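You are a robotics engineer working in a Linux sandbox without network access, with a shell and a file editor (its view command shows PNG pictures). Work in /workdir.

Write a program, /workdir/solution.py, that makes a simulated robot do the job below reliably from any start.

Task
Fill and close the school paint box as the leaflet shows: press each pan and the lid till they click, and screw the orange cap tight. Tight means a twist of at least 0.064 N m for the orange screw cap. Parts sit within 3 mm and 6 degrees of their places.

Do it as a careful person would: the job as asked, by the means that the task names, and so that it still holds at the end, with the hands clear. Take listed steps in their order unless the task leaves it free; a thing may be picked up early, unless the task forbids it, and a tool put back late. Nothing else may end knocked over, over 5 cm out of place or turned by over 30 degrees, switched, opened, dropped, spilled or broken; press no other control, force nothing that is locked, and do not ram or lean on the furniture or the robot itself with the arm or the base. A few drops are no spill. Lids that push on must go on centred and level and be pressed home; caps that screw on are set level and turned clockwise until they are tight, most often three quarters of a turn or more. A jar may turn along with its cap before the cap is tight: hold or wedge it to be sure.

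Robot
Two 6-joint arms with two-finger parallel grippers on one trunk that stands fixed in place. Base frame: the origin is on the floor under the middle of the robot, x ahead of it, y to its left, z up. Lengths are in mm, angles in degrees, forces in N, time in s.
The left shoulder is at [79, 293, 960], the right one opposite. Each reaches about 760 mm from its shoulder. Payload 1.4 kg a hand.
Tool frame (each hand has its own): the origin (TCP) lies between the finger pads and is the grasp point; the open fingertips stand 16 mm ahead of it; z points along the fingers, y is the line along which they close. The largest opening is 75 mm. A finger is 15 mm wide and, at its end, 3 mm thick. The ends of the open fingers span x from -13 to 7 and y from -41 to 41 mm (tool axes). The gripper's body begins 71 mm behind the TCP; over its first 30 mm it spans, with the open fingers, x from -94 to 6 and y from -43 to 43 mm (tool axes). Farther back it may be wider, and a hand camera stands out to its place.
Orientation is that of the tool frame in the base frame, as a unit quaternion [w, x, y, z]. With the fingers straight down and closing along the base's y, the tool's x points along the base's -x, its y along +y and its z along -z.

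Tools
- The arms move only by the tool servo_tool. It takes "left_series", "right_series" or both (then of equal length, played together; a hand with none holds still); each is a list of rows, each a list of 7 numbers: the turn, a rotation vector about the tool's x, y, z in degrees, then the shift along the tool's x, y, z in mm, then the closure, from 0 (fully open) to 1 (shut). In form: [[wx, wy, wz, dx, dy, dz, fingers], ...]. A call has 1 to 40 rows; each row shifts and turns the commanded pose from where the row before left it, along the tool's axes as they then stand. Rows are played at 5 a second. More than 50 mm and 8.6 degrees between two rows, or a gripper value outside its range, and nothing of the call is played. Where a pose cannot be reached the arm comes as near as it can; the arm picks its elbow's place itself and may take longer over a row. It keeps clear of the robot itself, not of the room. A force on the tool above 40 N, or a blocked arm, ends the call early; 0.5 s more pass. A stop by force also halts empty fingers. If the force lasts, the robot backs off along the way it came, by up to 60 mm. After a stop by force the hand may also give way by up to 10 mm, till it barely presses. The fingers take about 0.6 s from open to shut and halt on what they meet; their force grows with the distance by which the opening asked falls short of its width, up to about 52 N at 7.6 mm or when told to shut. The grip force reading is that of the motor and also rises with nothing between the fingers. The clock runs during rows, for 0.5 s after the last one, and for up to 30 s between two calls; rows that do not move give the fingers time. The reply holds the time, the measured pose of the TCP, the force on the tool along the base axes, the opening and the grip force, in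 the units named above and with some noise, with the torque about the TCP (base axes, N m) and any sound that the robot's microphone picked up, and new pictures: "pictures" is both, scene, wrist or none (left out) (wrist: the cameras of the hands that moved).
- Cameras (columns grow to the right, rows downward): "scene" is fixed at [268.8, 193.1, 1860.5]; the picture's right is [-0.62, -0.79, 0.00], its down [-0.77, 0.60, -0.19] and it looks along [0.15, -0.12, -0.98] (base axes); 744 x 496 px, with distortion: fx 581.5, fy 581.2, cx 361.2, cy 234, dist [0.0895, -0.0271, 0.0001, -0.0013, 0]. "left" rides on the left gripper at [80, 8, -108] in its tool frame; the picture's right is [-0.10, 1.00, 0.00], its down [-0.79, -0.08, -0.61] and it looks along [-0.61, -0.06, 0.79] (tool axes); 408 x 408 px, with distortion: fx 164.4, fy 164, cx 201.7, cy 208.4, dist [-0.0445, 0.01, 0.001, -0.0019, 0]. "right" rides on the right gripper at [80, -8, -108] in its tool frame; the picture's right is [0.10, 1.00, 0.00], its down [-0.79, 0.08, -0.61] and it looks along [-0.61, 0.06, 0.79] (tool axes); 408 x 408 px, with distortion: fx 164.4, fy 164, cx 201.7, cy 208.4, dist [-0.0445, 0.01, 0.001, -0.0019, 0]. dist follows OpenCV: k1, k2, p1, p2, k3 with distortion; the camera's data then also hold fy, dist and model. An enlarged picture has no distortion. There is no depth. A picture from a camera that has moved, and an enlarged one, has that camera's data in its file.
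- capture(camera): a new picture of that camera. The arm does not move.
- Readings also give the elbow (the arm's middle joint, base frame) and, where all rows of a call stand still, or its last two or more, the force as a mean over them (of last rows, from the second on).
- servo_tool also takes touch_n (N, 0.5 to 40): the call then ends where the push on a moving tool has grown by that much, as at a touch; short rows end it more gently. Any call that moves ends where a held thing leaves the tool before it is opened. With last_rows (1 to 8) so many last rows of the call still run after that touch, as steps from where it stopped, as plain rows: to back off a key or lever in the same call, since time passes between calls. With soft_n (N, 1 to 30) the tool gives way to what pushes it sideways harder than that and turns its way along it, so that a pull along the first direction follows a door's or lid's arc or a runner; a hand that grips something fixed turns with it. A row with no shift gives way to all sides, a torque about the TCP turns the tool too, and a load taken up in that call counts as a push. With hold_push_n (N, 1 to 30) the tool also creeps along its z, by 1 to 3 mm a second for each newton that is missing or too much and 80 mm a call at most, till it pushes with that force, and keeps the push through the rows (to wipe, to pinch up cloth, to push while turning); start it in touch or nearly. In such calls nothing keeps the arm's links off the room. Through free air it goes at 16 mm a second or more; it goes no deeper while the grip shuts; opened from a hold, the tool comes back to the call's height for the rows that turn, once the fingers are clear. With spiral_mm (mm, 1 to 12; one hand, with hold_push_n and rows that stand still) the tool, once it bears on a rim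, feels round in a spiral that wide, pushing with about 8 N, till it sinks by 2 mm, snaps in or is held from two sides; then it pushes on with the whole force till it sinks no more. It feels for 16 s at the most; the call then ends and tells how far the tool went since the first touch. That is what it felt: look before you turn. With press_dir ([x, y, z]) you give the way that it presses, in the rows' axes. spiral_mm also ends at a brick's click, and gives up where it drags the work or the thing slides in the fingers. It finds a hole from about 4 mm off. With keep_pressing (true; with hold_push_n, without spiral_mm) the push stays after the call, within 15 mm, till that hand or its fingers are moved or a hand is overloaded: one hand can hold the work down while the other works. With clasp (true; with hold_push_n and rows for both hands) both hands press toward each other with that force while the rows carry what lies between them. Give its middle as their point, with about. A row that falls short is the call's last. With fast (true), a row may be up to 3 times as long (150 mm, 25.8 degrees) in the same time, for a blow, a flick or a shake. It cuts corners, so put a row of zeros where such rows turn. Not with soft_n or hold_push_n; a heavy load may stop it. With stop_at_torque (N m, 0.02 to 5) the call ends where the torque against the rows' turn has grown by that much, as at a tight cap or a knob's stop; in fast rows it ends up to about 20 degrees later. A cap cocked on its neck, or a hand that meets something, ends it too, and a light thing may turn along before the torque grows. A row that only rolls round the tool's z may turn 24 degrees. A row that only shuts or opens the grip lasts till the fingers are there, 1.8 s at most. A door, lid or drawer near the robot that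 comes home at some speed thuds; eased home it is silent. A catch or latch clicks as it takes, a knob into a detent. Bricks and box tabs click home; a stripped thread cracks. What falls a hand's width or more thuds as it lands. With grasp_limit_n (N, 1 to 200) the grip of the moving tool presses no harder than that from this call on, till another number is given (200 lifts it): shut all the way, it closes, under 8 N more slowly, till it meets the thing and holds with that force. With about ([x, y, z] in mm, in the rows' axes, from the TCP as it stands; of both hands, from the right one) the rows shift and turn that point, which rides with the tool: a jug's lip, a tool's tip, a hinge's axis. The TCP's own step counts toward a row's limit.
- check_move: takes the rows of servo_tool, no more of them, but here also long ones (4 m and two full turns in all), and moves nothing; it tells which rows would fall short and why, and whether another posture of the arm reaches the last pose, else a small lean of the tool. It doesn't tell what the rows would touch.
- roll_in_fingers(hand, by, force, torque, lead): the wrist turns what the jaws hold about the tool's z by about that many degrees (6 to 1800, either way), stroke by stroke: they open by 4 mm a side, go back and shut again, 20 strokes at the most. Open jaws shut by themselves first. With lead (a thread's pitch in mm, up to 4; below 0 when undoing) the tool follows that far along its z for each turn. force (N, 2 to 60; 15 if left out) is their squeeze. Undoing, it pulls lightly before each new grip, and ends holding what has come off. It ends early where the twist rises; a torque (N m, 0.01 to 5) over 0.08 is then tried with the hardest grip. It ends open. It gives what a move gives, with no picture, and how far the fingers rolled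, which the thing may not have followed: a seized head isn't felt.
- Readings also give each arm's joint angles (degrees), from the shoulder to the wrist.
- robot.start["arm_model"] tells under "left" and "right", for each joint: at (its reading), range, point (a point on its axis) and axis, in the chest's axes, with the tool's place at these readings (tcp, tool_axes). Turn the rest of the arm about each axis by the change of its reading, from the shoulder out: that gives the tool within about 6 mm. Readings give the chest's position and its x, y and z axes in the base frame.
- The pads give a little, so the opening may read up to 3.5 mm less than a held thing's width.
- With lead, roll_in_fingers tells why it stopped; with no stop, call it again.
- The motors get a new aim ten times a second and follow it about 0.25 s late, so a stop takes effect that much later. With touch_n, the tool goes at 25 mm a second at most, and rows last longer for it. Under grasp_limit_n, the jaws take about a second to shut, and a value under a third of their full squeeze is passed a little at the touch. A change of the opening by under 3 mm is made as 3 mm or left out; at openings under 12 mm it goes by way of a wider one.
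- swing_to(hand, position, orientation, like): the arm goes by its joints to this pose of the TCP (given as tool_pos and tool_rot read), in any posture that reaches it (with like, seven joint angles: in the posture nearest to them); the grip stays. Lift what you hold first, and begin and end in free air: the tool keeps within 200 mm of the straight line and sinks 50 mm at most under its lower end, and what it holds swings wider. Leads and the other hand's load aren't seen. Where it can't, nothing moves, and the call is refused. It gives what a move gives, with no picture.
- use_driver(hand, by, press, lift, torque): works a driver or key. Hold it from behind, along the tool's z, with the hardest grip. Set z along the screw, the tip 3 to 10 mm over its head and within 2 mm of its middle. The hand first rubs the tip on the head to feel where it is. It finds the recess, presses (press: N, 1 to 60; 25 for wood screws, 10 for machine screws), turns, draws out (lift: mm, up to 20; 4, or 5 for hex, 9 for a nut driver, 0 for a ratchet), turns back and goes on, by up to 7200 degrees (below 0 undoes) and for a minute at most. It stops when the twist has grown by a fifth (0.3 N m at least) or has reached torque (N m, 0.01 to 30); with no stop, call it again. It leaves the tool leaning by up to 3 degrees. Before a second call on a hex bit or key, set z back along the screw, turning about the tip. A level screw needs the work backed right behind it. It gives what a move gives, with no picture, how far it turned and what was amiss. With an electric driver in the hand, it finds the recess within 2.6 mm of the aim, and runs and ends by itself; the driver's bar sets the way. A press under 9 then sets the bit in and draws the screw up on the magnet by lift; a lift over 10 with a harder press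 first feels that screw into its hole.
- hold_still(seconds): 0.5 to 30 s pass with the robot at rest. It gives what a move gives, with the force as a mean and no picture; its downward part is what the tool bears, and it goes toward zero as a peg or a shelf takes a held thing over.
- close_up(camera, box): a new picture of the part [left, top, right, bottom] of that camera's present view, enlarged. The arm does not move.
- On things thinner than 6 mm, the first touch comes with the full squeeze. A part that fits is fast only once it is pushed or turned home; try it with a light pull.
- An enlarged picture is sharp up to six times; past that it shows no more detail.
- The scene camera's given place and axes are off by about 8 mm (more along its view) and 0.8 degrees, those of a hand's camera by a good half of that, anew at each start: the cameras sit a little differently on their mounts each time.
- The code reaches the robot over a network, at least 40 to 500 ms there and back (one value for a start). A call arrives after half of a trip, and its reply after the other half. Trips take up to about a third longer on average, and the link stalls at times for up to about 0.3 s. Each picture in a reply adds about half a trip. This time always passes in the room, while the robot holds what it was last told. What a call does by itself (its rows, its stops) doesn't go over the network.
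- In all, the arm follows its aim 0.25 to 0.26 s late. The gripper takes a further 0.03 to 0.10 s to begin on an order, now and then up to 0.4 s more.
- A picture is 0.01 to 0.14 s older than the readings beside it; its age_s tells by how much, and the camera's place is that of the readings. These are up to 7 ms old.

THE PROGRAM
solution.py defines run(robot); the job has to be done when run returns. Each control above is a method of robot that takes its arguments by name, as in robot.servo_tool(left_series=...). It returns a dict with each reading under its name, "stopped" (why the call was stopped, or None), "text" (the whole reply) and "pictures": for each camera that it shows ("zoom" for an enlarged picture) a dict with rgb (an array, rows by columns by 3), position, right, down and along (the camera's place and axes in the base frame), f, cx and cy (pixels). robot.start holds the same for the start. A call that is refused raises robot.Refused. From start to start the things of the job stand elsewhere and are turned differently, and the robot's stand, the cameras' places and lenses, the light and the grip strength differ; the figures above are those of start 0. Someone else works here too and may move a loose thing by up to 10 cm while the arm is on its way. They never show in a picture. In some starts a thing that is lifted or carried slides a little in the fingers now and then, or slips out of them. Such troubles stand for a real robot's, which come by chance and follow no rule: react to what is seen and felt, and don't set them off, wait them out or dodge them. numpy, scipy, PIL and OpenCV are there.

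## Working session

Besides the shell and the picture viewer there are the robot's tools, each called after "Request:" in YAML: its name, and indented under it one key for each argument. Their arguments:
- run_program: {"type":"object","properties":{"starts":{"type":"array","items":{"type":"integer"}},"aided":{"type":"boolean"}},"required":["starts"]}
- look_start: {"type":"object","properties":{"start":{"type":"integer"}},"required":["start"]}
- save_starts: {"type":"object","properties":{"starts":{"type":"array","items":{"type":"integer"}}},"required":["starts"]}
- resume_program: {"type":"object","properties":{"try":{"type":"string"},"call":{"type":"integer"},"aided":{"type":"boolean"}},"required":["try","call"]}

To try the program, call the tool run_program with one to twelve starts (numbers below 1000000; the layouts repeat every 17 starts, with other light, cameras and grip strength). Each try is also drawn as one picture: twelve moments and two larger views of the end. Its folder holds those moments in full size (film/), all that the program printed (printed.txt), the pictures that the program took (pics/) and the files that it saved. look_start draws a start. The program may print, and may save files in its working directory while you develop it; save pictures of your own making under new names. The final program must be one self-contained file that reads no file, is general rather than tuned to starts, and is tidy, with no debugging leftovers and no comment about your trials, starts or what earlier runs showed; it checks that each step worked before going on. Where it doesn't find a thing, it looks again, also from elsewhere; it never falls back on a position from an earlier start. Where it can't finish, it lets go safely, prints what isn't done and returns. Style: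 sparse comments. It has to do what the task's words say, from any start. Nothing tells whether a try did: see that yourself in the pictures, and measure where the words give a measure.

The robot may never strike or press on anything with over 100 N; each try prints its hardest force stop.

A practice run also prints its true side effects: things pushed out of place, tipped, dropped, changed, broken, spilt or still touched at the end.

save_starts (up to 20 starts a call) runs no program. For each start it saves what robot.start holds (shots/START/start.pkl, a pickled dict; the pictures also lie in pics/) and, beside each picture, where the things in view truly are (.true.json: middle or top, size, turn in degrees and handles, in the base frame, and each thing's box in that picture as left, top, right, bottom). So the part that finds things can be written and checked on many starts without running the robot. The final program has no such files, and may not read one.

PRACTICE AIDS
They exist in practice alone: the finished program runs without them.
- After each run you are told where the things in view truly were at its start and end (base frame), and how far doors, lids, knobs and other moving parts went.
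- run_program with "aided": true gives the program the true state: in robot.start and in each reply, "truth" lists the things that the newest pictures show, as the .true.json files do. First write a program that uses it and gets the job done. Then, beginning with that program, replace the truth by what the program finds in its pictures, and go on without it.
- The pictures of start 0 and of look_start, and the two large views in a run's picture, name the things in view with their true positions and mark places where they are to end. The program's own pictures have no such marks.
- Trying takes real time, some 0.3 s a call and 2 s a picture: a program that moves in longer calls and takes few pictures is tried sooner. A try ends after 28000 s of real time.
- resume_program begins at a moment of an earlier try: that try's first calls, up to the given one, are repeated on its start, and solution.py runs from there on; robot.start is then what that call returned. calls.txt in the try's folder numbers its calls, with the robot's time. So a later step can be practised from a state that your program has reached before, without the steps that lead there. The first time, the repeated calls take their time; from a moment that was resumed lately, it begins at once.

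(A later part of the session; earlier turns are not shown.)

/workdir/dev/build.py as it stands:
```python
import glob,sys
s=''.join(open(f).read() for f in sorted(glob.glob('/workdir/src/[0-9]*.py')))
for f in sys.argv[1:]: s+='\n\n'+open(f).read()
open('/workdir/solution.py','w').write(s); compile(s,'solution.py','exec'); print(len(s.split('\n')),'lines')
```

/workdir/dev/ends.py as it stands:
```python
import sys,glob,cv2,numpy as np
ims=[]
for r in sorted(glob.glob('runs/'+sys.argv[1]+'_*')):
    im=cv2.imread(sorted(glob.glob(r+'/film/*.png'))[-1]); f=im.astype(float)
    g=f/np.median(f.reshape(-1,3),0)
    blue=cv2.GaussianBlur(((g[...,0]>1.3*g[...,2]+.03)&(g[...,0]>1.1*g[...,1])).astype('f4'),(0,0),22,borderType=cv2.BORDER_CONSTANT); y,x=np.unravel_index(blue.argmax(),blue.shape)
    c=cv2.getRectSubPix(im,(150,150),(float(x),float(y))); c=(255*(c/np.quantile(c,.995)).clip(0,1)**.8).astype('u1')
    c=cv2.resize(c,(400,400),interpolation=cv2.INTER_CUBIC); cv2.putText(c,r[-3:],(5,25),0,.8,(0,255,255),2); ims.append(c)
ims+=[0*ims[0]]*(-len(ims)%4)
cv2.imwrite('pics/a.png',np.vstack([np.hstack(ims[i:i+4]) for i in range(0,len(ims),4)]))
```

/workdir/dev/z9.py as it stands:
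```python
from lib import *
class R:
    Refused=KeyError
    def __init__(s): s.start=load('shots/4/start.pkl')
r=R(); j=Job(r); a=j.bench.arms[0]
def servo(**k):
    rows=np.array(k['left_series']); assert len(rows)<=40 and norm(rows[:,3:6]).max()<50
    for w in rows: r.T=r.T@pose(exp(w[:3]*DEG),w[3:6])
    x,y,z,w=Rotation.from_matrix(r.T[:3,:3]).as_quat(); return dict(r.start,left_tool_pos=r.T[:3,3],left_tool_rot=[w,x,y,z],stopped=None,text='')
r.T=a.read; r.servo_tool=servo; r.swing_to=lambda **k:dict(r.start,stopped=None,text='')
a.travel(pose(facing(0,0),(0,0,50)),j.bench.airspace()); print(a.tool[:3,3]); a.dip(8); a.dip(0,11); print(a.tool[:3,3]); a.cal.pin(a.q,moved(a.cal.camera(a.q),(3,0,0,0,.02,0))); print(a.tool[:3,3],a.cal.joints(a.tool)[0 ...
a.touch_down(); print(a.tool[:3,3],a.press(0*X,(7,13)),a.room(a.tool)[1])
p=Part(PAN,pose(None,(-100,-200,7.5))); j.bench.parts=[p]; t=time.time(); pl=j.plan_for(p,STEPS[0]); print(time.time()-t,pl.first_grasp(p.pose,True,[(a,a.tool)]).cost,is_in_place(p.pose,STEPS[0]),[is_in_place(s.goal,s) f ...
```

```bash
cd /workdir; d=$(ls -dt runs/* | head -1); echo $d; grep -v 'box [lr] \|hold \|slid' $d/trace.txt | cut -c1-170 | tail -40; python dev/build.py
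```

```text
runs/051_start342
[1332|19]    track find<take 0.73 67 [-1.3 -0.5 -0.7 -0.4 -2.8 -1.3] open 47.0
[1336|20]  taken 35.3 paint []
[1336|20]  bring insert [ 39.  -88.   45.5] tilt 44 up [0. 0. 1.]
[1343|24]   offset line_up [-0.9 -2.1 -6.6 -0.5  0.2  0.1] F [-0.4 -0.1 -0.2]
[1346|26]   offset line_up [-1.  -1.6 -1.2 -0.4  0.2  0.5] F [ 0.1 -0.2  0.7]
[1349|28]   offset line_up [-0.1 -0.6  0.8  0.1  0.2  0. ] F [-0.5 -0.3  1.9]
[1352|30]   offset line_up [-0.4 -0.8  0.   0.2  0.5 -0. ] F [0.5 0.2 0.8]
[1358|32]   offset feel_in [-1.2 -2.6 -4.3 -0.2  0.8 -0.5] F [-1.6 -1.1  2.2]
[1358|32]   let_go 44.0 [-1.6 -1.1  2.2] [-4.  9.  1.] at [ 31.6 -87.   33.8] yaw 1 w 35.3
[1364|34]    seat well 1 0.13 27 [ 0.1 -0.2  0.6  0.3  0.2  0. ]
[1364|34] ** SETBACK water well the part may not be in its place transfer advance persist
[1366|34]  look_again well [ 39.  -88.   16.5]
[1376|40]    seat well 3 0.28 81 [ 0.8 -0.   0.1  0.1  0.4  0. ]
[1376|40]    track views_of<look_in_box 0.75 119 [ 0.2  0.4  4.6 15.5  1.1 -0.9] open 75.0
[1376|40]    track views_of<look_in_box 0.49 106 [ 0.1  1.   3.7  7.  -6.6 -3. ] open 75.0
[1376|40]    track views_of<look_in_box 0.73 118 [ 0.2  0.5  4.5 15.5  1.8 -0.7] open 75.0
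[1376|40]    track views_of<look_in_box 0.8 83 [ 0.6  0.7  4.  14.8  0.1 -0.8] open 75.0
[1376|40]    track views_of<look_in_box 0.58 107 [ 0.4 -1.2 -1.  -2.3  4.3 -0.6] open 75.0
[1376|40]    track views_of<look_in_box 0.58 106 [ 0.4 -1.2 -0.6 -2.1  4.3 -0.9] open 75.0
[1376|40]    track views_of<look_in_box 0.59 82 [ 3.3  0.2  3.3 13.3 -0.5 -2. ] open 75.0
[1376|40]    track views_of<look_in_box 0.45 106 [-1.5  1.7  3.8  4.3 -9.8  1. ] open 75.0
[1376|40]    track views_of<look_in_box 0.44 77 [  1.8  -0.9   3.2  10.    3.8 -22.3] open 75.0
[1376|40]   in_box True [ 39.7 -87.5  20.8] [ 0.7 26.3 96.5]
[1376|40] plan right at [ 39.7 -87.5  20.8] w 34.0 tilt 45 cost 8.8 g [-8.1  2.1 12.7] askew 15 margin 33
[1381|42]    track find<take 0.71 112 [ 0.2 -0.1 -0.1  0.6  1.8  0.6] open 50.1
[1386|43]    track find<take 0.62 68 [ 1.3 -0.2 -0.   0.3  0.9  1.4] open 47.0
[1388|44]    track find<take 0.65 68 [ 0.3  0.1  0.1 -0.2  1.1  1.1] open 47.0
[1392|45]  taken 33.0 paint []
[1392|45]  bring insert [ 39.  -88.   45.5] tilt 46 up [0. 0. 1.]
[1399|49]   offset line_up [-1.4 -2.9 -6.7 -0.1  0.7 -0.1] F [-0.2 -1.2  1.4]
[1402|51]   offset line_up [-0.1 -2.5 -2.1  0.   0.3 -0.3] F [ 0.  -0.5  0.8]
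[1405|53]   offset line_up [-0.2 -1.1 -0.5  0.1  0.3 -0.1] F [0.  0.1 1.3]
[1408|55]   offset line_up [ 0.1  0.5  0.5  0.2 -0.2 -0.1] F [-0.2  0.1  1.1]
[1411|57]   offset feel_in [-1.2 -0.1 -2.   0.   0.1 -0.1] F [-1.3 -0.5  1.7]
[1411|57]   let_go 44.0 [-1.3 -0.5  1.7] [-4.  8. -2.] at [ 30.3 -88.8  32.3] yaw 0 w 33.0
[1417|59]    seat well 1 0.97 27 [ 0.  -0.2  0.5  0.  -0.1  0. ]
[1417|59]  inserted water well True [0. 0. 0. 0. 0. 0.]
[1418|61]    seat well 1 0.98 27 [ 0.  -0.4  0.6  0.1 -0.3 -0. ]
[1418|61]    seat well 1 0.07 27 [-0.2  0.9 -1.3 -0.3  0.1  0. ]
[1418|61]    seat well 1 0.07 27 [-0.1  0.2 -0.3 -0.2 -0.1  0. ]
2403 lines
```

```bash
cd /workdir; python dev/build.py; grep -c "BLOB\|trace.txt\|pickle" solution.py; tail -12 solution.py; diff <(cat src_050/[0-9]*.py) solution.py; timeout 200 python dev/z9.py | tail -1
```

```text
2403 lines
0
                    arm.let_go(min(arm.opening + 8, OPEN))
            with contextlib.suppress(*troubles):
                self.bench.park(arm)


def run(robot):
    job = Job(robot)
    try:
        job.carry_out()
    except Exception as reason:
        print(f"Stopped: {reason}. Not done:", ", ".join(step.name for step in job.left_to_do()))
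    job.stand_clear()
1547a1548,1555
> def levelled(tools):
>     """The tool poses rolled about the nip till the fingers close level. They right a part that lies a little tilted."""
>     closing = tools[..., :3, 1]
>     roll = unit(np.cross(Z, closing) + 1e-9) * np.arcsin(np.clip(closing[..., 2:], -0.5, 0.5))
>     turns = Rotation.from_rotvec(roll.reshape(-1, 3)).as_matrix().reshape(*roll.shape, 3) @ tools[..., :3, :3]
>     return pose(turns, tools[..., :3, 3] + (tools[..., :3, :3] - turns) @ NIP)
> 
> 
1596c1604
<         """The best way to pick the part up, with less room to spare if need be."""
---
>         """The best way to pick the part up: if need be with less room to spare, or heedless of its tilt."""
1598,1599c1606,1607
<         for margin in (3, 1, 0):
<             pick = self.pick(place, self.terrain.widened(margin), later, shun)
---
>         for level, margin in itertools.product((False, True), (3, 1, 0)):
>             pick = self.pick(place, self.terrain.widened(margin), later, shun, level)
1604c1612
<     def pick(self, place, terrain, later, shun):
---
>     def pick(self, place, terrain, later, shun, level):
1607c1615
<         square = places[:, None] @ grasps.tools
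---
>         square = levelled(places[:, None] @ grasps.tools) if level else places[:, None] @ grasps.tools
0.6079723834991455 5.243428984387085 False [np.True_, np.True_, np.True_, np.True_, np.True_, np.True_, np.True_]
```

Request:
run_program:
  starts: [333,334,335,336,337,338,339,340,341,359]
  aided: false

```text
start 333: the program ran to its end; ended at 1691 s after 1387 calls; force stops 0; side effects: none; picture: runs/052_start333/film.png
truly, at the start (base frame, mm): paint brush middle [450.0, 420.0, 764.0], turned -90.0 degrees; yellow dabber middle [362.0, 543.0, 758.0], turned 168.0 degrees; green eraser middle [365.0, 409.0, 758.0], turned 151.0 degrees; square water well middle [388.0, 119.0, 764.0], turned -129.0 degrees; white paint pan middle [498.0, -270.0, 759.0], turned 94.0 degrees; yellow paint pan middle [559.0, -135.0, 759.0], turned -111.0 degrees; orange paint pan middle [631.0, -55.0, 759.0], turned 60.0 degrees; red paint pan middle [347.0, -156.0, 747.0], turned 95.0 degrees; pink paint pan middle [590.0, -260.0, 759.0], turned 93.0 degrees; purple paint pan middle [602.0, -177.0, 759.0], turned 91.0 degrees; blue paint pan middle [348.0, -35.0, 747.0], turned -131.0 degrees; teal paint pan middle [556.0, -190.0, 759.0], turned 17.0 degrees; green paint pan middle [458.0, -39.0, 759.0], turned -41.0 degrees; brown paint pan middle [528.0, -60.0, 759.0], turned 54.0 degrees; grey paint pan middle [477.0, -196.0, 759.0], turned 57.0 degrees; black paint pan middle [371.0, -218.0, 759.0], turned 151.0 degrees
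truly, at the end (base frame, mm): paint brush middle [473.0, 169.0, 768.0], turned -90.0 degrees; yellow dabber middle [518.0, 52.0, 765.0], turned 90.0 degrees; green eraser middle [476.0, 52.0, 763.0], turned 90.0 degrees; square water well middle [565.0, 52.0, 768.0], turned 88.0 degrees; white paint pan middle [569.0, 236.0, 764.0], turned 90.0 degrees; yellow paint pan middle [569.0, 208.0, 764.0], turned -90.0 degrees; orange paint pan middle [569.0, 180.0, 764.0], turned -90.0 degrees; red paint pan middle [569.0, 152.0, 763.0], turned 89.0 degrees; pink paint pan middle [568.0, 124.0, 764.0], turned 90.0 degrees; purple paint pan middle [568.0, 96.0, 764.0], turned 90.0 degrees; blue paint pan middle [513.0, 236.0, 764.0], turned -91.0 degrees; teal paint pan middle [513.0, 208.0, 763.0], turned 89.0 degrees; green paint pan middle [513.0, 180.0, 764.0], turned -90.0 degrees; brown paint pan middle [513.0, 152.0, 764.0], turned -90.0 degrees; grey paint pan middle [512.0, 124.0, 764.0], turned 90.0 degrees; black paint pan middle [512.0, 96.0, 764.0], turned 90.0 degrees

start 334: the program ran to its end; ended at 2385 s after 1620 calls; force stops 0; side effects: none; picture: runs/052_start334/film.png
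truly, at the start (base frame, mm): paint brush middle [500.0, 370.0, 764.0], turned -90.0 degrees; yellow dabber middle [411.0, 444.0, 758.0], turned -16.0 degrees; green eraser middle [426.0, 326.0, 759.0], turned -139.0 degrees; square water well middle [471.0, 257.0, 764.0], turned -72.0 degrees; white paint pan middle [669.0, -365.0, 747.0], turned -91.0 degrees; yellow paint pan middle [508.0, -217.0, 759.0], turned -42.0 degrees; orange paint pan middle [508.0, -292.0, 759.0], turned 4.0 degrees; red paint pan middle [410.0, -154.0, 754.0], turned 90.0 degrees; pink paint pan middle [652.0, -228.0, 759.0], turned 76.0 degrees; purple paint pan middle [506.0, -122.0, 759.0], turned 2.0 degrees; blue paint pan middle [557.0, -102.0, 759.0], turned 92.0 degrees; teal paint pan middle [398.0, -307.0, 751.0], turned 135.0 degrees; green paint pan middle [394.0, -103.0, 747.0], turned -97.0 degrees; brown paint pan middle [602.0, -140.0, 759.0], turned -177.0 degrees; grey paint pan middle [586.0, -240.0, 759.0], turned 62.0 degrees; black paint pan middle [427.0, -232.0, 759.0], turned 135.0 degrees
truly, at the end (base frame, mm): paint brush middle [523.0, 121.0, 768.0], turned -90.0 degrees; yellow dabber middle [566.0, 3.0, 765.0], turned -90.0 degrees; green eraser middle [524.0, 4.0, 763.0], turned -91.0 degrees; square water well middle [615.0, 2.0, 768.0], turned 178.0 degrees; white paint pan middle [618.0, 186.0, 764.0], turned -91.0 degrees; yellow paint pan middle [618.0, 158.0, 764.0], turned 90.0 degrees; orange paint pan middle [618.0, 130.0, 764.0], turned -91.0 degrees; red paint pan middle [618.0, 102.0, 764.0], turned -90.0 degrees; pink paint pan middle [618.0, 74.0, 764.0], turned 90.0 degrees; purple paint pan middle [618.0, 46.0, 764.0], turned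 90.0 degrees; blue paint pan middle [562.0, 187.0, 764.0], turned 90.0 degrees; teal paint pan middle [562.0, 159.0, 764.0], turned 89.0 degrees; green paint pan middle [562.0, 131.0, 764.0], turned -91.0 degrees; brown paint pan middle [562.0, 103.0, 764.0], turned -90.0 degrees; grey paint pan middle [562.0, 75.0, 764.0], turned 90.0 degrees; black paint pan middle [562.0, 47.0, 764.0], turned 90.0 degrees

start 335: the program ran to its end; ended at 2469 s after 1622 calls; force stops 0; side effects: none; picture: runs/052_start335/film.png
truly, at the start (base frame, mm): paint brush middle [500.0, 370.0, 764.0], turned -90.0 degrees; yellow dabber middle [483.0, 525.0, 755.0], turned 109.0 degrees; green eraser middle [449.0, 440.0, 759.0], turned 68.0 degrees; square water well middle [353.0, 21.0, 757.0], turned -25.0 degrees; white paint pan middle [651.0, -183.0, 759.0], turned 86.0 degrees; yellow paint pan middle [387.0, -288.0, 747.0], turned -123.0 degrees; orange paint pan middle [458.0, -85.0, 759.0], turned 105.0 degrees; red paint pan middle [390.0, -91.0, 747.0], turned 0.0 degrees; pink paint pan middle [498.0, -230.0, 759.0], turned -38.0 degrees; purple paint pan middle [557.0, -180.0, 759.0], turned -153.0 degrees; blue paint pan middle [533.0, -115.0, 759.0], turned 4.0 degrees; teal paint pan middle [594.0, -293.0, 759.0], turned -26.0 degrees; green paint pan middle [431.0, -226.0, 759.0], turned 180.0 degrees; brown paint pan middle [622.0, -114.0, 759.0], turned -123.0 degrees; grey paint pan middle [482.0, -171.0, 759.0], turned 29.0 degrees; black paint pan middle [664.0, -282.0, 759.0], turned -31.0 degrees
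truly, at the end (base frame, mm): paint brush middle [523.0, 116.0, 768.0], turned -90.0 degrees; yellow dabber middle [569.0, 2.0, 765.0], turned -90.0 degrees; green eraser middle [525.0, 1.0, 763.0], turned 90.0 degrees; square water well middle [616.0, 2.0, 768.0], turned -92.0 degrees; white paint pan middle [619.0, 185.0, 764.0], turned 90.0 degrees; yellow paint pan middle [619.0, 157.0, 764.0], turned 90.0 degrees; orange paint pan middle [619.0, 129.0, 764.0], turned 90.0 degrees; red paint pan middle [619.0, 101.0, 764.0], turned 90.0 degrees; pink paint pan middle [619.0, 73.0, 764.0], turned 90.0 degrees; purple paint pan middle [619.0, 45.0, 764.0], turned -90.0 degrees; blue paint pan middle [563.0, 185.0, 764.0], turned 90.0 degrees; teal paint pan middle [563.0, 157.0, 764.0], turned 90.0 degrees; green paint pan middle [563.0, 129.0, 764.0], turned -90.0 degrees; brown paint pan middle [563.0, 101.0, 764.0], turned 90.0 degrees; grey paint pan middle [563.0, 73.0, 764.0], turned 90.0 degrees; black paint pan middle [563.0, 45.0, 764.0], turned -90.0 degrees

start 336: the program ran to its end; ended at 1673 s after 1225 calls; force stops 0; side effects: none; picture: runs/052_start336/film.png
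truly, at the start (base frame, mm): paint brush middle [451.0, 220.0, 764.0], turned -90.0 degrees; yellow dabber middle [372.0, 340.0, 761.0], turned 51.0 degrees; green eraser middle [378.0, 155.0, 759.0], turned 143.0 degrees; square water well middle [641.0, 42.0, 764.0], turned -110.0 degrees; white paint pan middle [384.0, -327.0, 759.0], turned -155.0 degrees; yellow paint pan middle [342.0, -251.0, 747.0], turned -60.0 degrees; orange paint pan middle [598.0, -277.0, 759.0], turned -150.0 degrees; red paint pan middle [501.0, -456.0, 759.0], turned -155.0 degrees; pink paint pan middle [589.0, -486.0, 755.0], turned 12.0 degrees; purple paint pan middle [350.0, -452.0, 747.0], turned -87.0 degrees; blue paint pan middle [545.0, -377.0, 759.0], turned 18.0 degrees; teal paint pan middle [597.0, -342.0, 759.0], turned -130.0 degrees; green paint pan middle [584.0, -433.0, 759.0], turned -55.0 degrees; brown paint pan middle [451.0, -238.0, 759.0], turned -137.0 degrees; grey paint pan middle [379.0, -382.0, 759.0], turned 179.0 degrees; black paint pan middle [484.0, -371.0, 759.0], turned -172.0 degrees
truly, at the end (base frame, mm): paint brush middle [474.0, -32.0, 768.0], turned -90.0 degrees; yellow dabber middle [517.0, -148.0, 765.0], turned 91.0 degrees; green eraser middle [475.0, -148.0, 763.0], turned 90.0 degrees; square water well middle [565.0, -148.0, 768.0], turned 178.0 degrees; white paint pan middle [569.0, 36.0, 764.0], turned -90.0 degrees; yellow paint pan middle [569.0, 8.0, 764.0], turned -90.0 degrees; orange paint pan middle [568.0, -20.0, 764.0], turned -90.0 degrees; red paint pan middle [568.0, -48.0, 764.0], turned -89.0 degrees; pink paint pan middle [568.0, -76.0, 764.0], turned 91.0 degrees; purple paint pan middle [568.0, -104.0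, 764.0], turned -90.0 degrees; blue paint pan middle [513.0, 36.0, 764.0], turned 90.0 degrees; teal paint pan middle [513.0, 8.0, 764.0], turned -90.0 degrees; green paint pan middle [512.0, -20.0, 764.0], turned -90.0 degrees; brown paint pan middle [512.0, -48.0, 764.0], turned -90.0 degrees; grey paint pan middle [512.0, -76.0, 764.0], turned -90.0 degrees; black paint pan middle [512.0, -104.0, 764.0], turned -90.0 degrees

start 337: the program ran to its end; ended at 2295 s after 1375 calls; force stops 0; side effects: none; picture: runs/052_start337/film.png
truly, at the start (base frame, mm): paint brush middle [500.0, 320.0, 764.0], turned -90.0 degrees; yellow dabber middle [442.0, 462.0, 758.0], turned -90.0 degrees; green eraser middle [442.0, 295.0, 759.0], turned -106.0 degrees; square water well middle [373.0, 383.0, 752.0], turned 103.0 degrees; white paint pan middle [671.0, -247.0, 759.0], turned -131.0 degrees; yellow paint pan middle [401.0, -217.0, 751.0], turned 169.0 degrees; orange paint pan middle [396.0, -275.0, 751.0], turned -139.0 degrees; red paint pan middle [628.0, -373.0, 759.0], turned 90.0 degrees; pink paint pan middle [537.0, -281.0, 759.0], turned 58.0 degrees; purple paint pan middle [389.0, -343.0, 747.0], turned 70.0 degrees; blue paint pan middle [619.0, -270.0, 759.0], turned 34.0 degrees; teal paint pan middle [649.0, -194.0, 759.0], turned -152.0 degrees; green paint pan middle [542.0, -139.0, 759.0], turned 92.0 degrees; brown paint pan middle [580.0, -386.0, 754.0], turned 161.0 degrees; grey paint pan middle [593.0, -156.0, 759.0], turned -169.0 degrees; black paint pan middle [462.0, -255.0, 759.0], turned -118.0 degrees
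truly, at the end (base frame, mm): paint brush middle [501.0, 320.0, 764.0], turned -90.0 degrees; yellow dabber middle [442.0, 462.0, 758.0], turned -90.0 degrees; green eraser middle [442.0, 295.0, 759.0], turned -106.0 degrees; square water well middle [373.0, 383.0, 752.0], turned 103.0 degrees; white paint pan middle [650.0, 133.0, 768.0], turned -99.0 degrees; yellow paint pan middle [646.0, 105.0, 768.0], turned 82.0 degrees; orange paint pan middle [642.0, 78.0, 767.0], turned 81.0 degrees; red paint pan middle [638.0, 50.0, 767.0], turned 82.0 degrees; pink paint pan middle [634.0, 22.0, 767.0], turned 82.0 degrees; purple paint pan middle [630.0, -5.0, 767.0], turned -99.0 degrees; blue paint pan middle [449.0, 17.0, 759.0], turned -135.0 degrees; teal paint pan middle [649.0, -194.0, 759.0], turned -152.0 degrees; green paint pan middle [542.0, -139.0, 759.0], turned 92.0 degrees; brown paint pan middle [580.0, -389.0, 754.0], turned 163.0 degrees; grey paint pan middle [593.0, -156.0, 759.0], turned -169.0 degrees; black paint pan middle [462.0, -255.0, 759.0], turned -118.0 degrees
Stopped: the blue pan does not go in. Not done: blue pan, teal pan, green pan, brown pan, grey pan, black pan, water well, cap, brush, eraser, dabber, lid

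start 338: the program ran to its end; ended at 1825 s after 1119 calls; force stops 0; side effects: none; picture: runs/052_start338/film.png
truly, at the start (base frame, mm): paint brush middle [351.0, 270.0, 764.0], turned -90.0 degrees; yellow dabber middle [292.0, 376.0, 761.0], turned -177.0 degrees; green eraser middle [273.0, 166.0, 759.0], turned 13.0 degrees; square water well middle [272.0, 107.0, 764.0], turned 38.0 degrees; white paint pan middle [260.0, -408.0, 755.0], turned 72.0 degrees; yellow paint pan middle [363.0, -329.0, 759.0], turned -36.0 degrees; orange paint pan middle [521.0, -237.0, 759.0], turned 8.0 degrees; red paint pan middle [362.0, -273.0, 759.0], turned 171.0 degrees; pink paint pan middle [491.0, -424.0, 759.0], turned -113.0 degrees; purple paint pan middle [344.0, -396.0, 759.0], turned -18.0 degrees; blue paint pan middle [474.0, -252.0, 759.0], turned 79.0 degrees; teal paint pan middle [530.0, -319.0, 759.0], turned 28.0 degrees; green paint pan middle [278.0, -274.0, 759.0], turned 97.0 degrees; brown paint pan middle [454.0, -187.0, 759.0], turned 53.0 degrees; grey paint pan middle [455.0, -369.0, 759.0], turned -30.0 degrees; black paint pan middle [254.0, -349.0, 747.0], turned -11.0 degrees
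truly, at the end (base frame, mm): paint brush middle [374.0, 19.0, 768.0], turned -90.0 degrees; yellow dabber middle [417.0, -99.0, 765.0], turned 90.0 degrees; green eraser middle [375.0, -98.0, 763.0], turned -90.0 degrees; square water well middle [465.0, -98.0, 768.0], turned 88.0 degrees; white paint pan middle [469.0, 86.0, 764.0], turned -90.0 degrees; yellow paint pan middle [469.0, 58.0, 764.0], turned 90.0 degrees; orange paint pan middle [469.0, 30.0, 764.0], turned 90.0 degrees; red paint pan middle [469.0, 2.0, 764.0], turned -91.0 degrees; pink paint pan middle [469.0, -26.0, 764.0], turned -90.0 degrees; purple paint pan middle [469.0, -54.0, 764.0], turned -90.0 degrees; blue paint pan middle [413.0, 86.0, 764.0], turned 89.0 degrees; teal paint pan middle [413.0, 58.0, 764.0], turned 90.0 degrees; green paint pan middle [413.0, 30.0, 764.0], turned -90.0 degrees; brown paint pan middle [413.0, 2.0, 764.0], turned 90.0 degrees; grey paint pan middle [413.0, -26.0, 764.0], turned 90.0 degrees; black paint pan middle [413.0, -54.0, 764.0], turned 90.0 degrees

start 339: the program ran to its end; ended at 1618 s after 1174 calls; force stops 0; side effects: none; picture: runs/052_start339/film.png
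truly, at the start (base frame, mm): paint brush middle [401.0, 370.0, 764.0], turned -90.0 degrees; yellow dabber middle [304.0, 462.0, 756.0], turned 26.0 degrees; green eraser middle [350.0, 523.0, 754.0], turned 110.0 degrees; square water well middle [361.0, 328.0, 764.0], turned 13.0 degrees; white paint pan middle [423.0, -240.0, 759.0], turned -155.0 degrees; yellow paint pan middle [578.0, -270.0, 759.0], turned 11.0 degrees; orange paint pan middle [465.0, -89.0, 759.0], turned -38.0 degrees; red paint pan middle [338.0, -86.0, 759.0], turned -59.0 degrees; pink paint pan middle [477.0, -237.0, 759.0], turned -26.0 degrees; purple paint pan middle [401.0, -100.0, 759.0], turned 129.0 degrees; blue paint pan middle [294.0, -299.0, 747.0], turned 43.0 degrees; teal paint pan middle [530.0, -298.0, 759.0], turned 86.0 degrees; green paint pan middle [577.0, -331.0, 757.0], turned 158.0 degrees; brown paint pan middle [515.0, -108.0, 759.0], turned -145.0 degrees; grey paint pan middle [381.0, -318.0, 759.0], turned -69.0 degrees; black paint pan middle [323.0, -246.0, 759.0], turned -31.0 degrees
truly, at the end (base frame, mm): paint brush middle [424.0, 118.0, 768.0], turned -90.0 degrees; yellow dabber middle [467.0, 3.0, 765.0], turned -91.0 degrees; green eraser middle [425.0, 3.0, 763.0], turned -90.0 degrees; square water well middle [515.0, 2.0, 768.0], turned 88.0 degrees; white paint pan middle [519.0, 186.0, 764.0], turned 90.0 degrees; yellow paint pan middle [518.0, 158.0, 764.0], turned -90.0 degrees; orange paint pan middle [518.0, 130.0, 764.0], turned -90.0 degrees; red paint pan middle [518.0, 102.0, 764.0], turned -90.0 degrees; pink paint pan middle [518.0, 74.0, 764.0], turned -90.0 degrees; purple paint pan middle [518.0, 46.0, 764.0], turned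 90.0 degrees; blue paint pan middle [463.0, 186.0, 764.0], turned 90.0 degrees; teal paint pan middle [462.0, 158.0, 764.0], turned 90.0 degrees; green paint pan middle [462.0, 130.0, 764.0], turned -90.0 degrees; brown paint pan middle [462.0, 102.0, 764.0], turned -90.0 degrees; grey paint pan middle [462.0, 74.0, 764.0], turned 90.0 degrees; black paint pan middle [462.0, 46.0, 764.0], turned 89.0 degrees

start 340: the program ran to its end; ended at 1817 s after 1431 calls; force stops 0; side effects: none; picture: runs/052_start340/film.png
truly, at the start (base frame, mm): paint brush middle [501.0, 370.0, 764.0], turned -90.0 degrees; yellow dabber middle [498.0, 531.0, 753.0], turned 6.0 degrees; green eraser middle [430.0, 461.0, 759.0], turned 41.0 degrees; square water well middle [433.0, 316.0, 764.0], turned 68.0 degrees; white paint pan middle [392.0, -104.0, 747.0], turned 85.0 degrees; yellow paint pan middle [427.0, -224.0, 759.0], turned -144.0 degrees; orange paint pan middle [610.0, -287.0, 759.0], turned 130.0 degrees; red paint pan middle [669.0, -146.0, 759.0], turned -32.0 degrees; pink paint pan middle [513.0, -235.0, 759.0], turned -23.0 degrees; purple paint pan middle [559.0, -308.0, 759.0], turned 111.0 degrees; blue paint pan middle [392.0, -311.0, 747.0], turned -42.0 degrees; teal paint pan middle [678.0, -258.0, 759.0], turned 148.0 degrees; green paint pan middle [524.0, -110.0, 759.0], turned 35.0 degrees; brown paint pan middle [608.0, -107.0, 759.0], turned 25.0 degrees; grey paint pan middle [393.0, -156.0, 751.0], turned 162.0 degrees; black paint pan middle [575.0, -202.0, 759.0], turned 94.0 degrees
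truly, at the end (base frame, mm): paint brush middle [524.0, 119.0, 768.0], turned -90.0 degrees; yellow dabber middle [567.0, 2.0, 765.0], turned 90.0 degrees; green eraser middle [526.0, 3.0, 763.0], turned 90.0 degrees; square water well middle [616.0, 3.0, 768.0], turned -2.0 degrees; white paint pan middle [619.0, 187.0, 764.0], turned 90.0 degrees; yellow paint pan middle [619.0, 159.0, 764.0], turned -90.0 degrees; orange paint pan middle [619.0, 131.0, 764.0], turned 90.0 degrees; red paint pan middle [619.0, 103.0, 764.0], turned -90.0 degrees; pink paint pan middle [619.0, 75.0, 764.0], turned 90.0 degrees; purple paint pan middle [619.0, 47.0, 764.0], turned 90.0 degrees; blue paint pan middle [563.0, 187.0, 764.0], turned -90.0 degrees; teal paint pan middle [563.0, 159.0, 764.0], turned -90.0 degrees; green paint pan middle [563.0, 131.0, 764.0], turned 90.0 degrees; brown paint pan middle [563.0, 103.0, 764.0], turned 90.0 degrees; grey paint pan middle [563.0, 75.0, 764.0], turned -90.0 degrees; black paint pan middle [563.0, 47.0, 764.0], turned 90.0 degrees

start 341: the program ran to its end; ended at 2032 s after 1445 calls; force stops 0; side effects: none; picture: runs/052_start341/film.png
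truly, at the start (base frame, mm): paint brush middle [450.0, 420.0, 764.0], turned -90.0 degrees; yellow dabber middle [399.0, 570.0, 755.0], turned -172.0 degrees; green eraser middle [375.0, 137.0, 759.0], turned -165.0 degrees; square water well middle [390.0, 407.0, 764.0], turned -165.0 degrees; white paint pan middle [491.0, -272.0, 759.0], turned 150.0 degrees; yellow paint pan middle [435.0, -44.0, 759.0], turned 104.0 degrees; orange paint pan middle [595.0, -109.0, 759.0], turned -90.0 degrees; red paint pan middle [581.0, -269.0, 759.0], turned -2.0 degrees; pink paint pan middle [627.0, -270.0, 759.0], turned -171.0 degrees; purple paint pan middle [347.0, -155.0, 747.0], turned -12.0 degrees; blue paint pan middle [443.0, -126.0, 759.0], turned -170.0 degrees; teal paint pan middle [497.0, -68.0, 759.0], turned -66.0 degrees; green paint pan middle [347.0, -257.0, 751.0], turned 151.0 degrees; brown paint pan middle [550.0, -57.0, 759.0], turned 127.0 degrees; grey paint pan middle [540.0, -178.0, 759.0], turned 114.0 degrees; black paint pan middle [341.0, -81.0, 747.0], turned -149.0 degrees
truly, at the end (base frame, mm): paint brush middle [473.0, 167.0, 768.0], turned -90.0 degrees; yellow dabber middle [517.0, 51.0, 765.0], turned 90.0 degrees; green eraser middle [476.0, 51.0, 763.0], turned 90.0 degrees; square water well middle [566.0, 51.0, 768.0], turned 178.0 degrees; white paint pan middle [569.0, 235.0, 764.0], turned -90.0 degrees; yellow paint pan middle [569.0, 207.0, 764.0], turned 90.0 degrees; orange paint pan middle [569.0, 179.0, 764.0], turned 90.0 degrees; red paint pan middle [569.0, 151.0, 764.0], turned -90.0 degrees; pink paint pan middle [569.0, 123.0, 764.0], turned 90.0 degrees; purple paint pan middle [569.0, 95.0, 764.0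], turned 90.0 degrees; blue paint pan middle [513.0, 235.0, 764.0], turned 90.0 degrees; teal paint pan middle [513.0, 207.0, 764.0], turned 90.0 degrees; green paint pan middle [513.0, 179.0, 764.0], turned 90.0 degrees; brown paint pan middle [513.0, 151.0, 764.0], turned 89.0 degrees; grey paint pan middle [513.0, 123.0, 764.0], turned 90.0 degrees; black paint pan middle [513.0, 95.0, 764.0], turned 90.0 degrees

start 359: the program ran to its end; ended at 2022 s after 1477 calls; force stops 0; side effects: none; picture: runs/052_start359/film.png
truly, at the start (base frame, mm): paint brush middle [501.0, 320.0, 764.0], turned -90.0 degrees; yellow dabber middle [499.0, 447.0, 761.0], turned 114.0 degrees; green eraser middle [424.0, 358.0, 759.0], turned 86.0 degrees; square water well middle [444.0, 259.0, 764.0], turned -54.0 degrees; white paint pan middle [565.0, -373.0, 759.0], turned -141.0 degrees; yellow paint pan middle [671.0, -213.0, 759.0], turned -154.0 degrees; orange paint pan middle [649.0, -387.0, 754.0], turned 2.0 degrees; red paint pan middle [648.0, -145.0, 759.0], turned -33.0 degrees; pink paint pan middle [670.0, -323.0, 759.0], turned -52.0 degrees; purple paint pan middle [438.0, -254.0, 759.0], turned -29.0 degrees; blue paint pan middle [441.0, -172.0, 759.0], turned -18.0 degrees; teal paint pan middle [579.0, -294.0, 759.0], turned 16.0 degrees; green paint pan middle [391.0, -308.0, 747.0], turned -121.0 degrees; brown paint pan middle [506.0, -224.0, 759.0], turned -131.0 degrees; grey paint pan middle [388.0, -211.0, 747.0], turned 32.0 degrees; black paint pan middle [449.0, -382.0, 756.0], turned -42.0 degrees
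truly, at the end (base frame, mm): paint brush middle [524.0, 68.0, 768.0], turned -91.0 degrees; yellow dabber middle [567.0, -47.0, 765.0], turned 90.0 degrees; green eraser middle [525.0, -48.0, 763.0], turned 89.0 degrees; square water well middle [616.0, -48.0, 768.0], turned 178.0 degrees; white paint pan middle [619.0, 136.0, 764.0], turned -90.0 degrees; yellow paint pan middle [619.0, 108.0, 764.0], turned -90.0 degrees; orange paint pan middle [619.0, 80.0, 764.0], turned 90.0 degrees; red paint pan middle [619.0, 52.0, 764.0], turned -90.0 degrees; pink paint pan middle [619.0, 24.0, 764.0], turned -90.0 degrees; purple paint pan middle [619.0, -4.0, 764.0], turned -90.0 degrees; blue paint pan middle [563.0, 136.0, 764.0], turned 90.0 degrees; teal paint pan middle [563.0, 108.0, 764.0], turned 90.0 degrees; green paint pan middle [563.0, 80.0, 763.0], turned 90.0 degrees; brown paint pan middle [563.0, 52.0, 764.0], turned -90.0 degrees; grey paint pan middle [563.0, 24.0, 764.0], turned 90.0 degrees; black paint pan middle [563.0, -4.0, 764.0], turned 90.0 degrees
```

```bash
cd /workdir; n=$(ls -dt runs/* | head -1 | sed 's/runs\///; s/_.*//'); echo $n; for d in runs/${n}_*; do echo "$d: $(cat $d/printed.txt)"; done; timeout 60 python dev/ends.py $n
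```

```text
052
runs/052_start333: 
runs/052_start334: 
runs/052_start335: 
runs/052_start336: 
runs/052_start337: Stopped: the blue pan does not go in. Not done: blue pan, teal pan, green pan, brown pan, grey pan, black pan, water well, cap, brush, eraser, dabber, lid
runs/052_start338: 
runs/052_start339: 
runs/052_start340: 
runs/052_start341: 
runs/052_start359: 
```

View /workdir/pics/a.png

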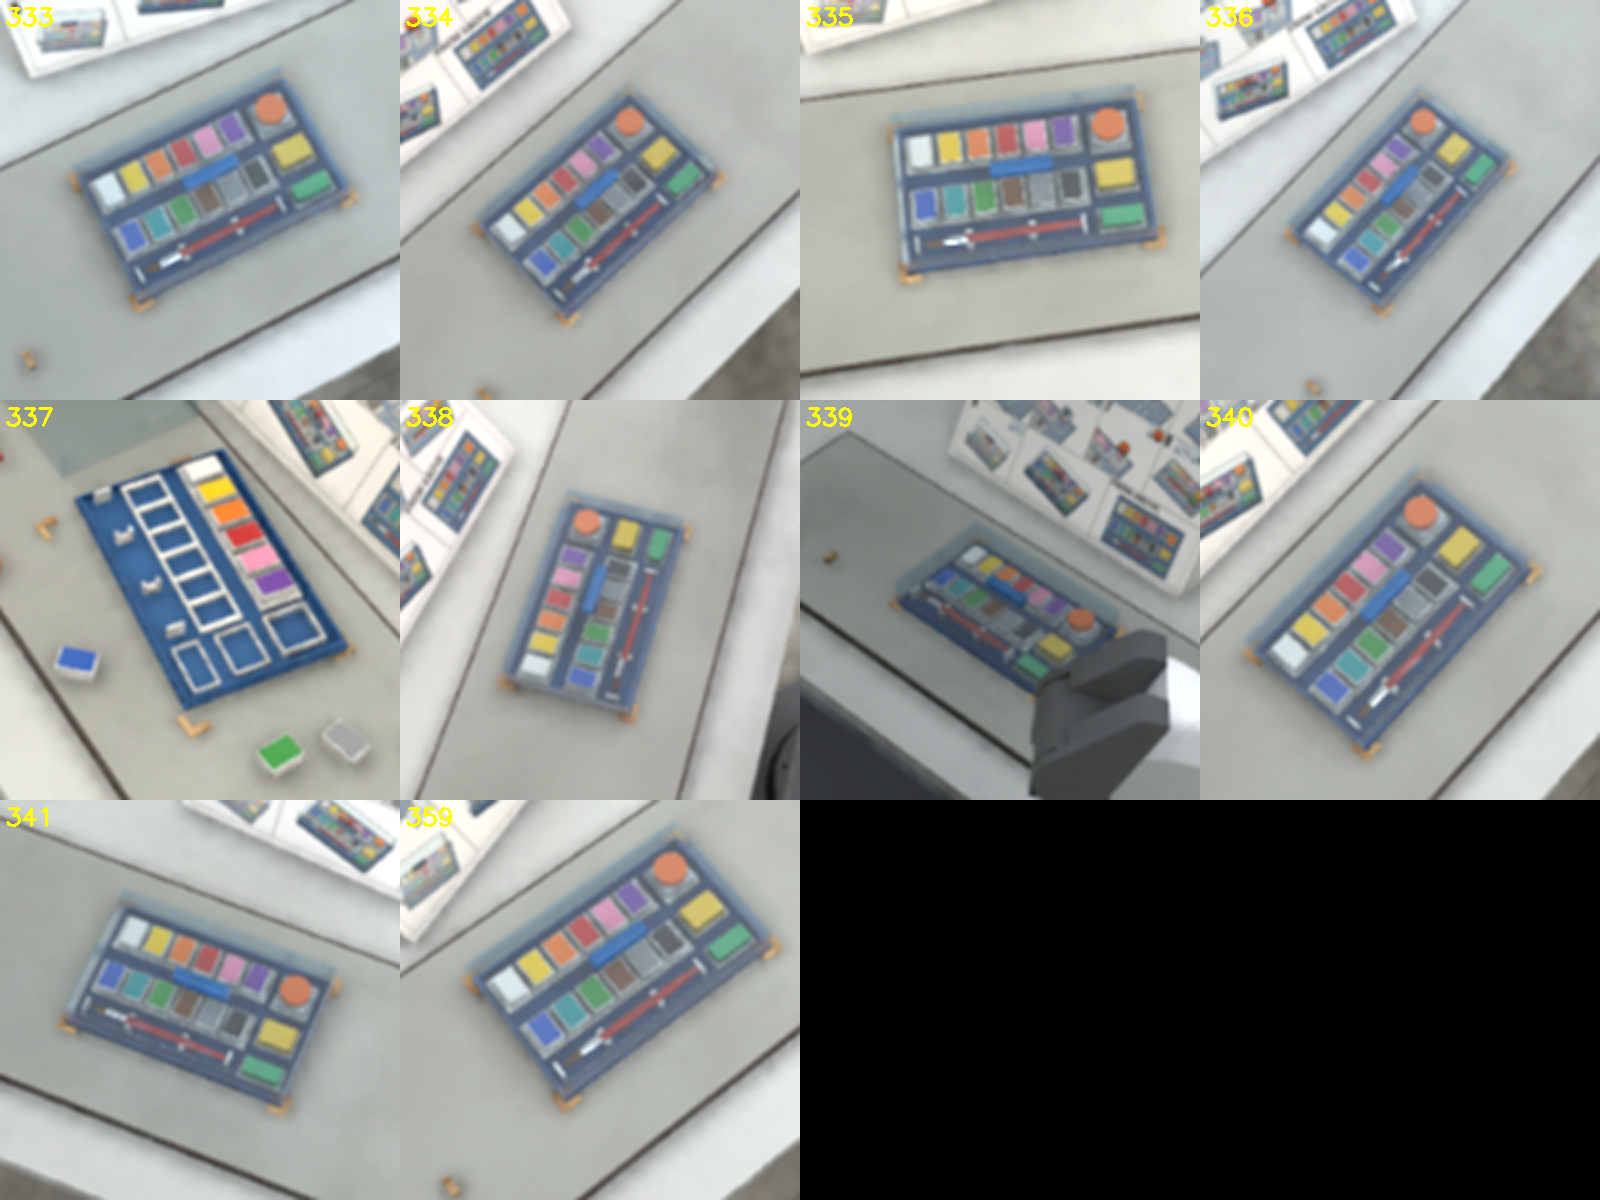

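View /workdir/runs/052_start337/film.png

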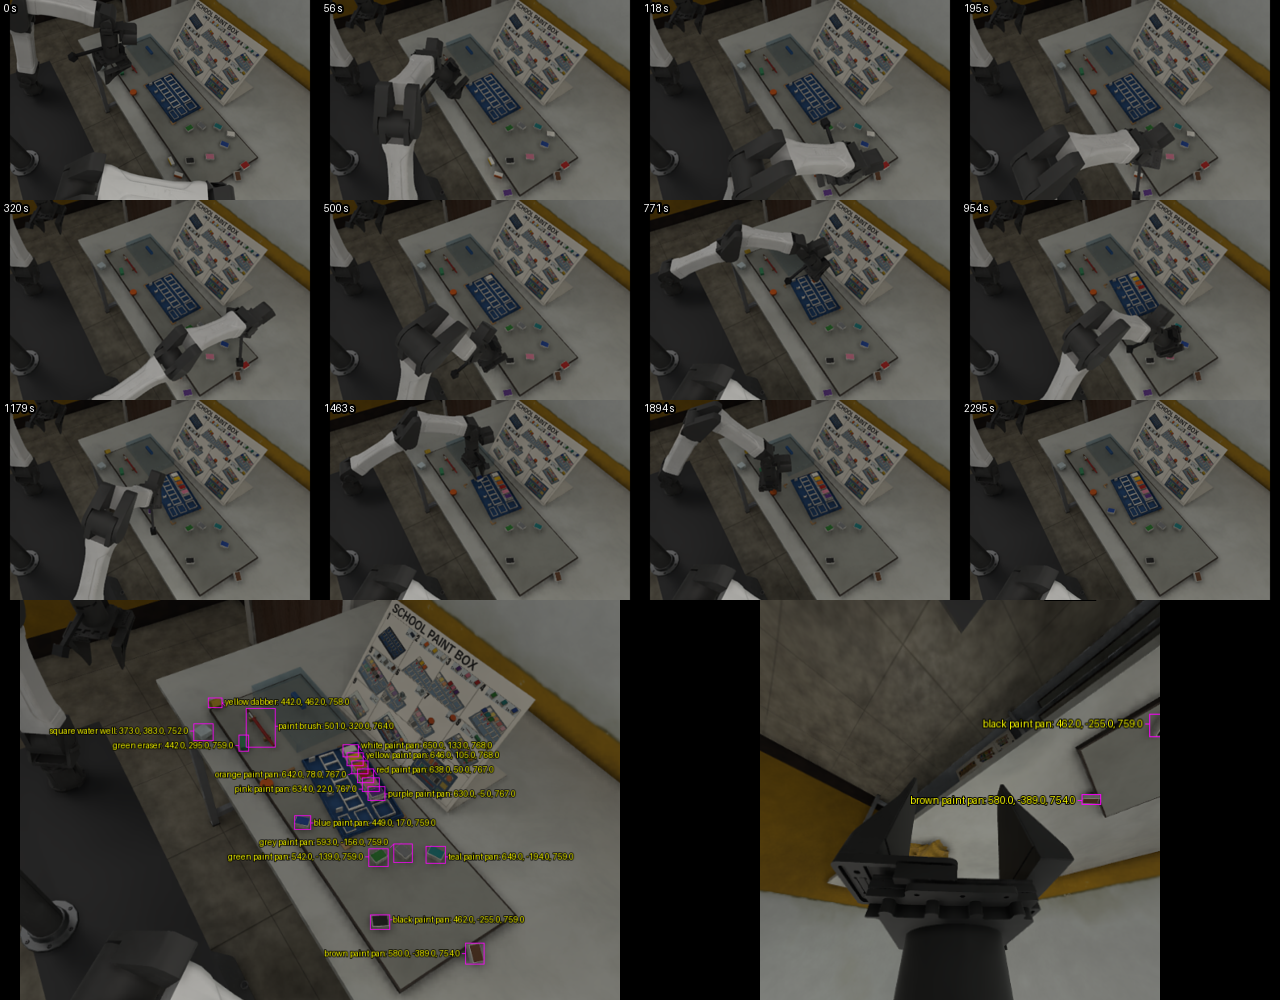

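```bash
cd /workdir; cp solution.py solution_052.py; cp -r src src_052; ls runs/052_start337 runs/052_start337/film; ls runs/052_start337/pics | wc -l; ls runs/052_start337/pics | sed -n '1,6p;200,204p'; cat dev/ends.py; head -3 runs/052_start337/calls.txt; cat src/15_calib.py; sed -n 260,330p src/50_arm.py
```

```text
runs/052_start337:
calls.txt
film
film.png
pics
printed.txt
solution.py

runs/052_start337/film:
00_0s.png
01_56s.png
02_118s.png
03_195s.png
04_320s.png
05_500s.png
06_771s.png
07_954s.png
08_1179s.png
09_1463s.png
10_1894s.png
11_2295s.png
834
000_left.json
000_left.png
000_right.json
000_right.png
000_scene.json
000_scene.png
1187_zoom.png
1192_zoom.json
1192_zoom.png
1195_zoom.json
1195_zoom.png
import sys,glob,cv2,numpy as np
ims=[]
for r in sorted(glob.glob('runs/'+sys.argv[1]+'_*')):
    im=cv2.imread(sorted(glob.glob(r+'/film/*.png'))[-1]); f=im.astype(float)
    g=f/np.median(f.reshape(-1,3),0)
    blue=cv2.GaussianBlur(((g[...,0]>1.3*g[...,2]+.03)&(g[...,0]>1.1*g[...,1])).astype('f4'),(0,0),22,borderType=cv2.BORDER_CONSTANT); y,x=np.unravel_index(blue.argmax(),blue.shape)
    c=cv2.getRectSubPix(im,(150,150),(float(x),float(y))); c=(255*(c/np.quantile(c,.995)).clip(0,1)**.8).astype('u1')
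    c=cv2.resize(c,(400,400),interpolation=cv2.INTER_CUBIC); cv2.putText(c,r[-3:],(5,25),0,.8,(0,255,255),2); ims.append(c)
ims+=[0*ims[0]]*(-len(ims)%4)
cv2.imwrite('pics/a.png',np.vstack([np.hstack(ims[i:i+4]) for i in range(0,len(ims),4)]))
1 0.9 s swing_to
2 4.5 s servo_tool
3 5.0 s close_up


# ---------------------------------------------------------------- self-calibration

class Calibration:
    """Where an arm's tool and camera truly are in the box's frame, learnt from what the camera sees.

    The unknowns are the box's pose, the joints' offsets, their sag and the camera's seat.
    For fine work in one posture, a patch takes up what they leave unexplained.
    """

    SPREAD = np.r_[sigmas((30, 30, 15), (0.3, 0.3, 2)), np.multiply((0.4, 0.5, 0.5, 3, 3, 3), DEG),
                   np.multiply((0, 0.05, 0.05, 0.1, 0.1, 0), DEG / 100) + 1e-9, sigmas(4, 0.6)]
    DROOP = np.multiply((0, -0.45, 0.5, 0, 0, 0), DEG)
    SAG = np.multiply((0, 0.17, -0.1, 0.52, 0.61, 0), DEG / 100)
    LEAN = np.multiply((0, 0, 0, 0, 0.6, 0), DEG)
    PLAY = sigmas(0.8, 0.13)

    def __init__(self, hand, box, seat):
        self.hand, self.box, self.seat = hand, box, seat
        self.values, self.spread = np.zeros(24), np.diag(self.SPREAD ** 2)
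        self.sightings, self.seat_info = [], np.zeros((6, 6))
        self.seat_sum, self.patch = np.zeros(6), np.eye(4)

    def slack(self, q, values):
        tool, axes, points = chain(self.hand, q)
        weight = apply(tool, [[-40.0, 0, -100]])
        lever = (np.cross(weight - points, -Z) * axes).sum(-1)
        return self.DROOP + values[6:12] + (self.SAG + values[12:18]) * lever

    @staticmethod
    def give(values):
        return 3.5 * abs(values[9]) / DEG

    def base(self, values):
        return self.patch @ inv(moved(self.box, self.LEAN + values[:6]))

    def tool(self, q, values=None):
        values = self.values if values is None else values
        return self.base(values) @ chain(self.hand, q + self.slack(q, values), self.give(values))[0]

    def mount(self, values=None):
        return moved(self.seat, (self.values if values is None else values)[18:])

    def camera(self, q, values=None):
        return self.tool(q, values) @ self.mount(values)

    def joints(self, tool):
        """The joint readings at which the tool truly has this pose, and how much farther the arm may stretch."""
        give = self.give(self.values)
        q, stretch = joints(self.hand, inv(self.base(self.values)) @ tool, give, FULL_STRETCH - max(5, give / 2))
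        return q - self.slack(q, self.values), FULL_STRETCH - max(12, 0.8 * give) - stretch

    def slopes(self, q):
        here = self.camera(q)
        return np.stack([gap(here, self.camera(q, self.values + 1e-5 * e)) / 1e-5 for e in np.eye(24)], -1)

    def doubt(self, q):
        """Covariance of the camera's pose at these joint readings."""
        slopes = self.slopes(q)
        return slopes @ self.spread @ slopes.T + np.diag(self.PLAY ** 2)

    def pin(self, q, camera):
        patch = camera @ inv(self.camera(q)) @ self.patch
        self.patch = pose(exp(log(patch)), patch[:3, 3])

    def unpin(self):
        self.patch = np.eye(4)

    def add_camera(self, q, camera, info):
        self.sightings.append((q, camera, np.linalg.solve(np.eye(6) + info * self.PLAY ** 2, info)))
        self.solve()

    def add_mount(self, mount, info):
        self.seat_info = self.seat_info + info
        self.seat_sum = self.seat_sum + info @ gap(self.seat, mount)
        self.solve()

    def solve(self):
        self.unpin()
        for _ in range(2 if len(self.sightings) < 8 else 1):
            info, pull = np.diag(self.SPREAD ** -2.0), -self.values / self.SPREAD ** 2
            info[18:, 18:] += self.seat_info
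            pull[18:] += self.seat_sum - self.seat_info @ self.values[18:]
            if self.sightings:
                q, seen, trust = map(np.array, zip(*self.sightings))
                slopes, miss = self.slopes(q), gap(self.camera(q), seen)
                if len(q) > 4:
                    trust = trust / (1 + np.einsum("ni,nij,nj->n", miss, trust, miss) / 30)[:, None, None]
                info += np.einsum("nia,nij,njb->ab", slopes, trust, slopes, optimize=True)
                pull += np.einsum("nia,nij,nj->a", slopes, trust, miss)
            scale = np.outer(self.SPREAD, self.SPREAD)
            self.spread = np.linalg.inv(info * scale) * scale
            self.values = self.values + self.spread @ pull


def carry_over(frm, to):
    """Turns a small step of a rigid thing, given at one point, into its step at another point."""
    out = np.eye(6)
    out[:3, 3:] = np.cross(np.eye(3), to - frm).T
    return out
        shift = carry_over(view.eye, np.zeros(3))
        outline = finger_outline(OPEN)
        fit = Fit(lambda *_: outline, [view], np.eye(4), shift @ np.diag(sigmas(5, 0.4) ** 2) @ shift.T,
                  (8, 6, 4, 3, 2, 1, 0.7, 0.5))
        if fit.share > 0.65:
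            self.cal.add_mount(inv(fit.pose) @ mount, shift.T @ fit.info @ shift / 2)
        return fit.share > 0.65

    def find_box(self, view, edges, learn=True):
        """Corrects the view's camera pose by the box's edges in it. Returns whether they were found."""
        shift = carry_over(view.eye, np.zeros(3))
        doubt = shift @ self.cal.doubt(view.q) @ shift.T
        fit = Fit(lambda *_: edges, [view], np.eye(4), 4 * doubt, (4, 3, 2, 1, 1))
        if fit.share < 0.85 and fit.count > 150:
            for start in box_guesses(view, 50, 2.0)[:3]:
                wide = Fit(lambda *_: edges, [view], start, 9 * doubt + np.diag(sigmas(4, 1) ** 2), (8, 6, 4, 2, 1, 1), np.eye(4))
                fit = max(fit, wide, key=lambda f: f.support)
        if fit.share < (0.5 if norm(fit.pose[:3, 3]) < 8 else 0.75) or fit.support < 60:
            return False
        shift = carry_over(view.eye, fit.pose[:3, 3])
        view.cam = inv(fit.pose) @ view.cam
        if learn and fit.share > 0.7:
            self.cal.add_camera(view.q, view.cam, shift.T @ fit.info @ shift)
        view.tool = view.cam @ inv(self.cal.mount())
        return True
```

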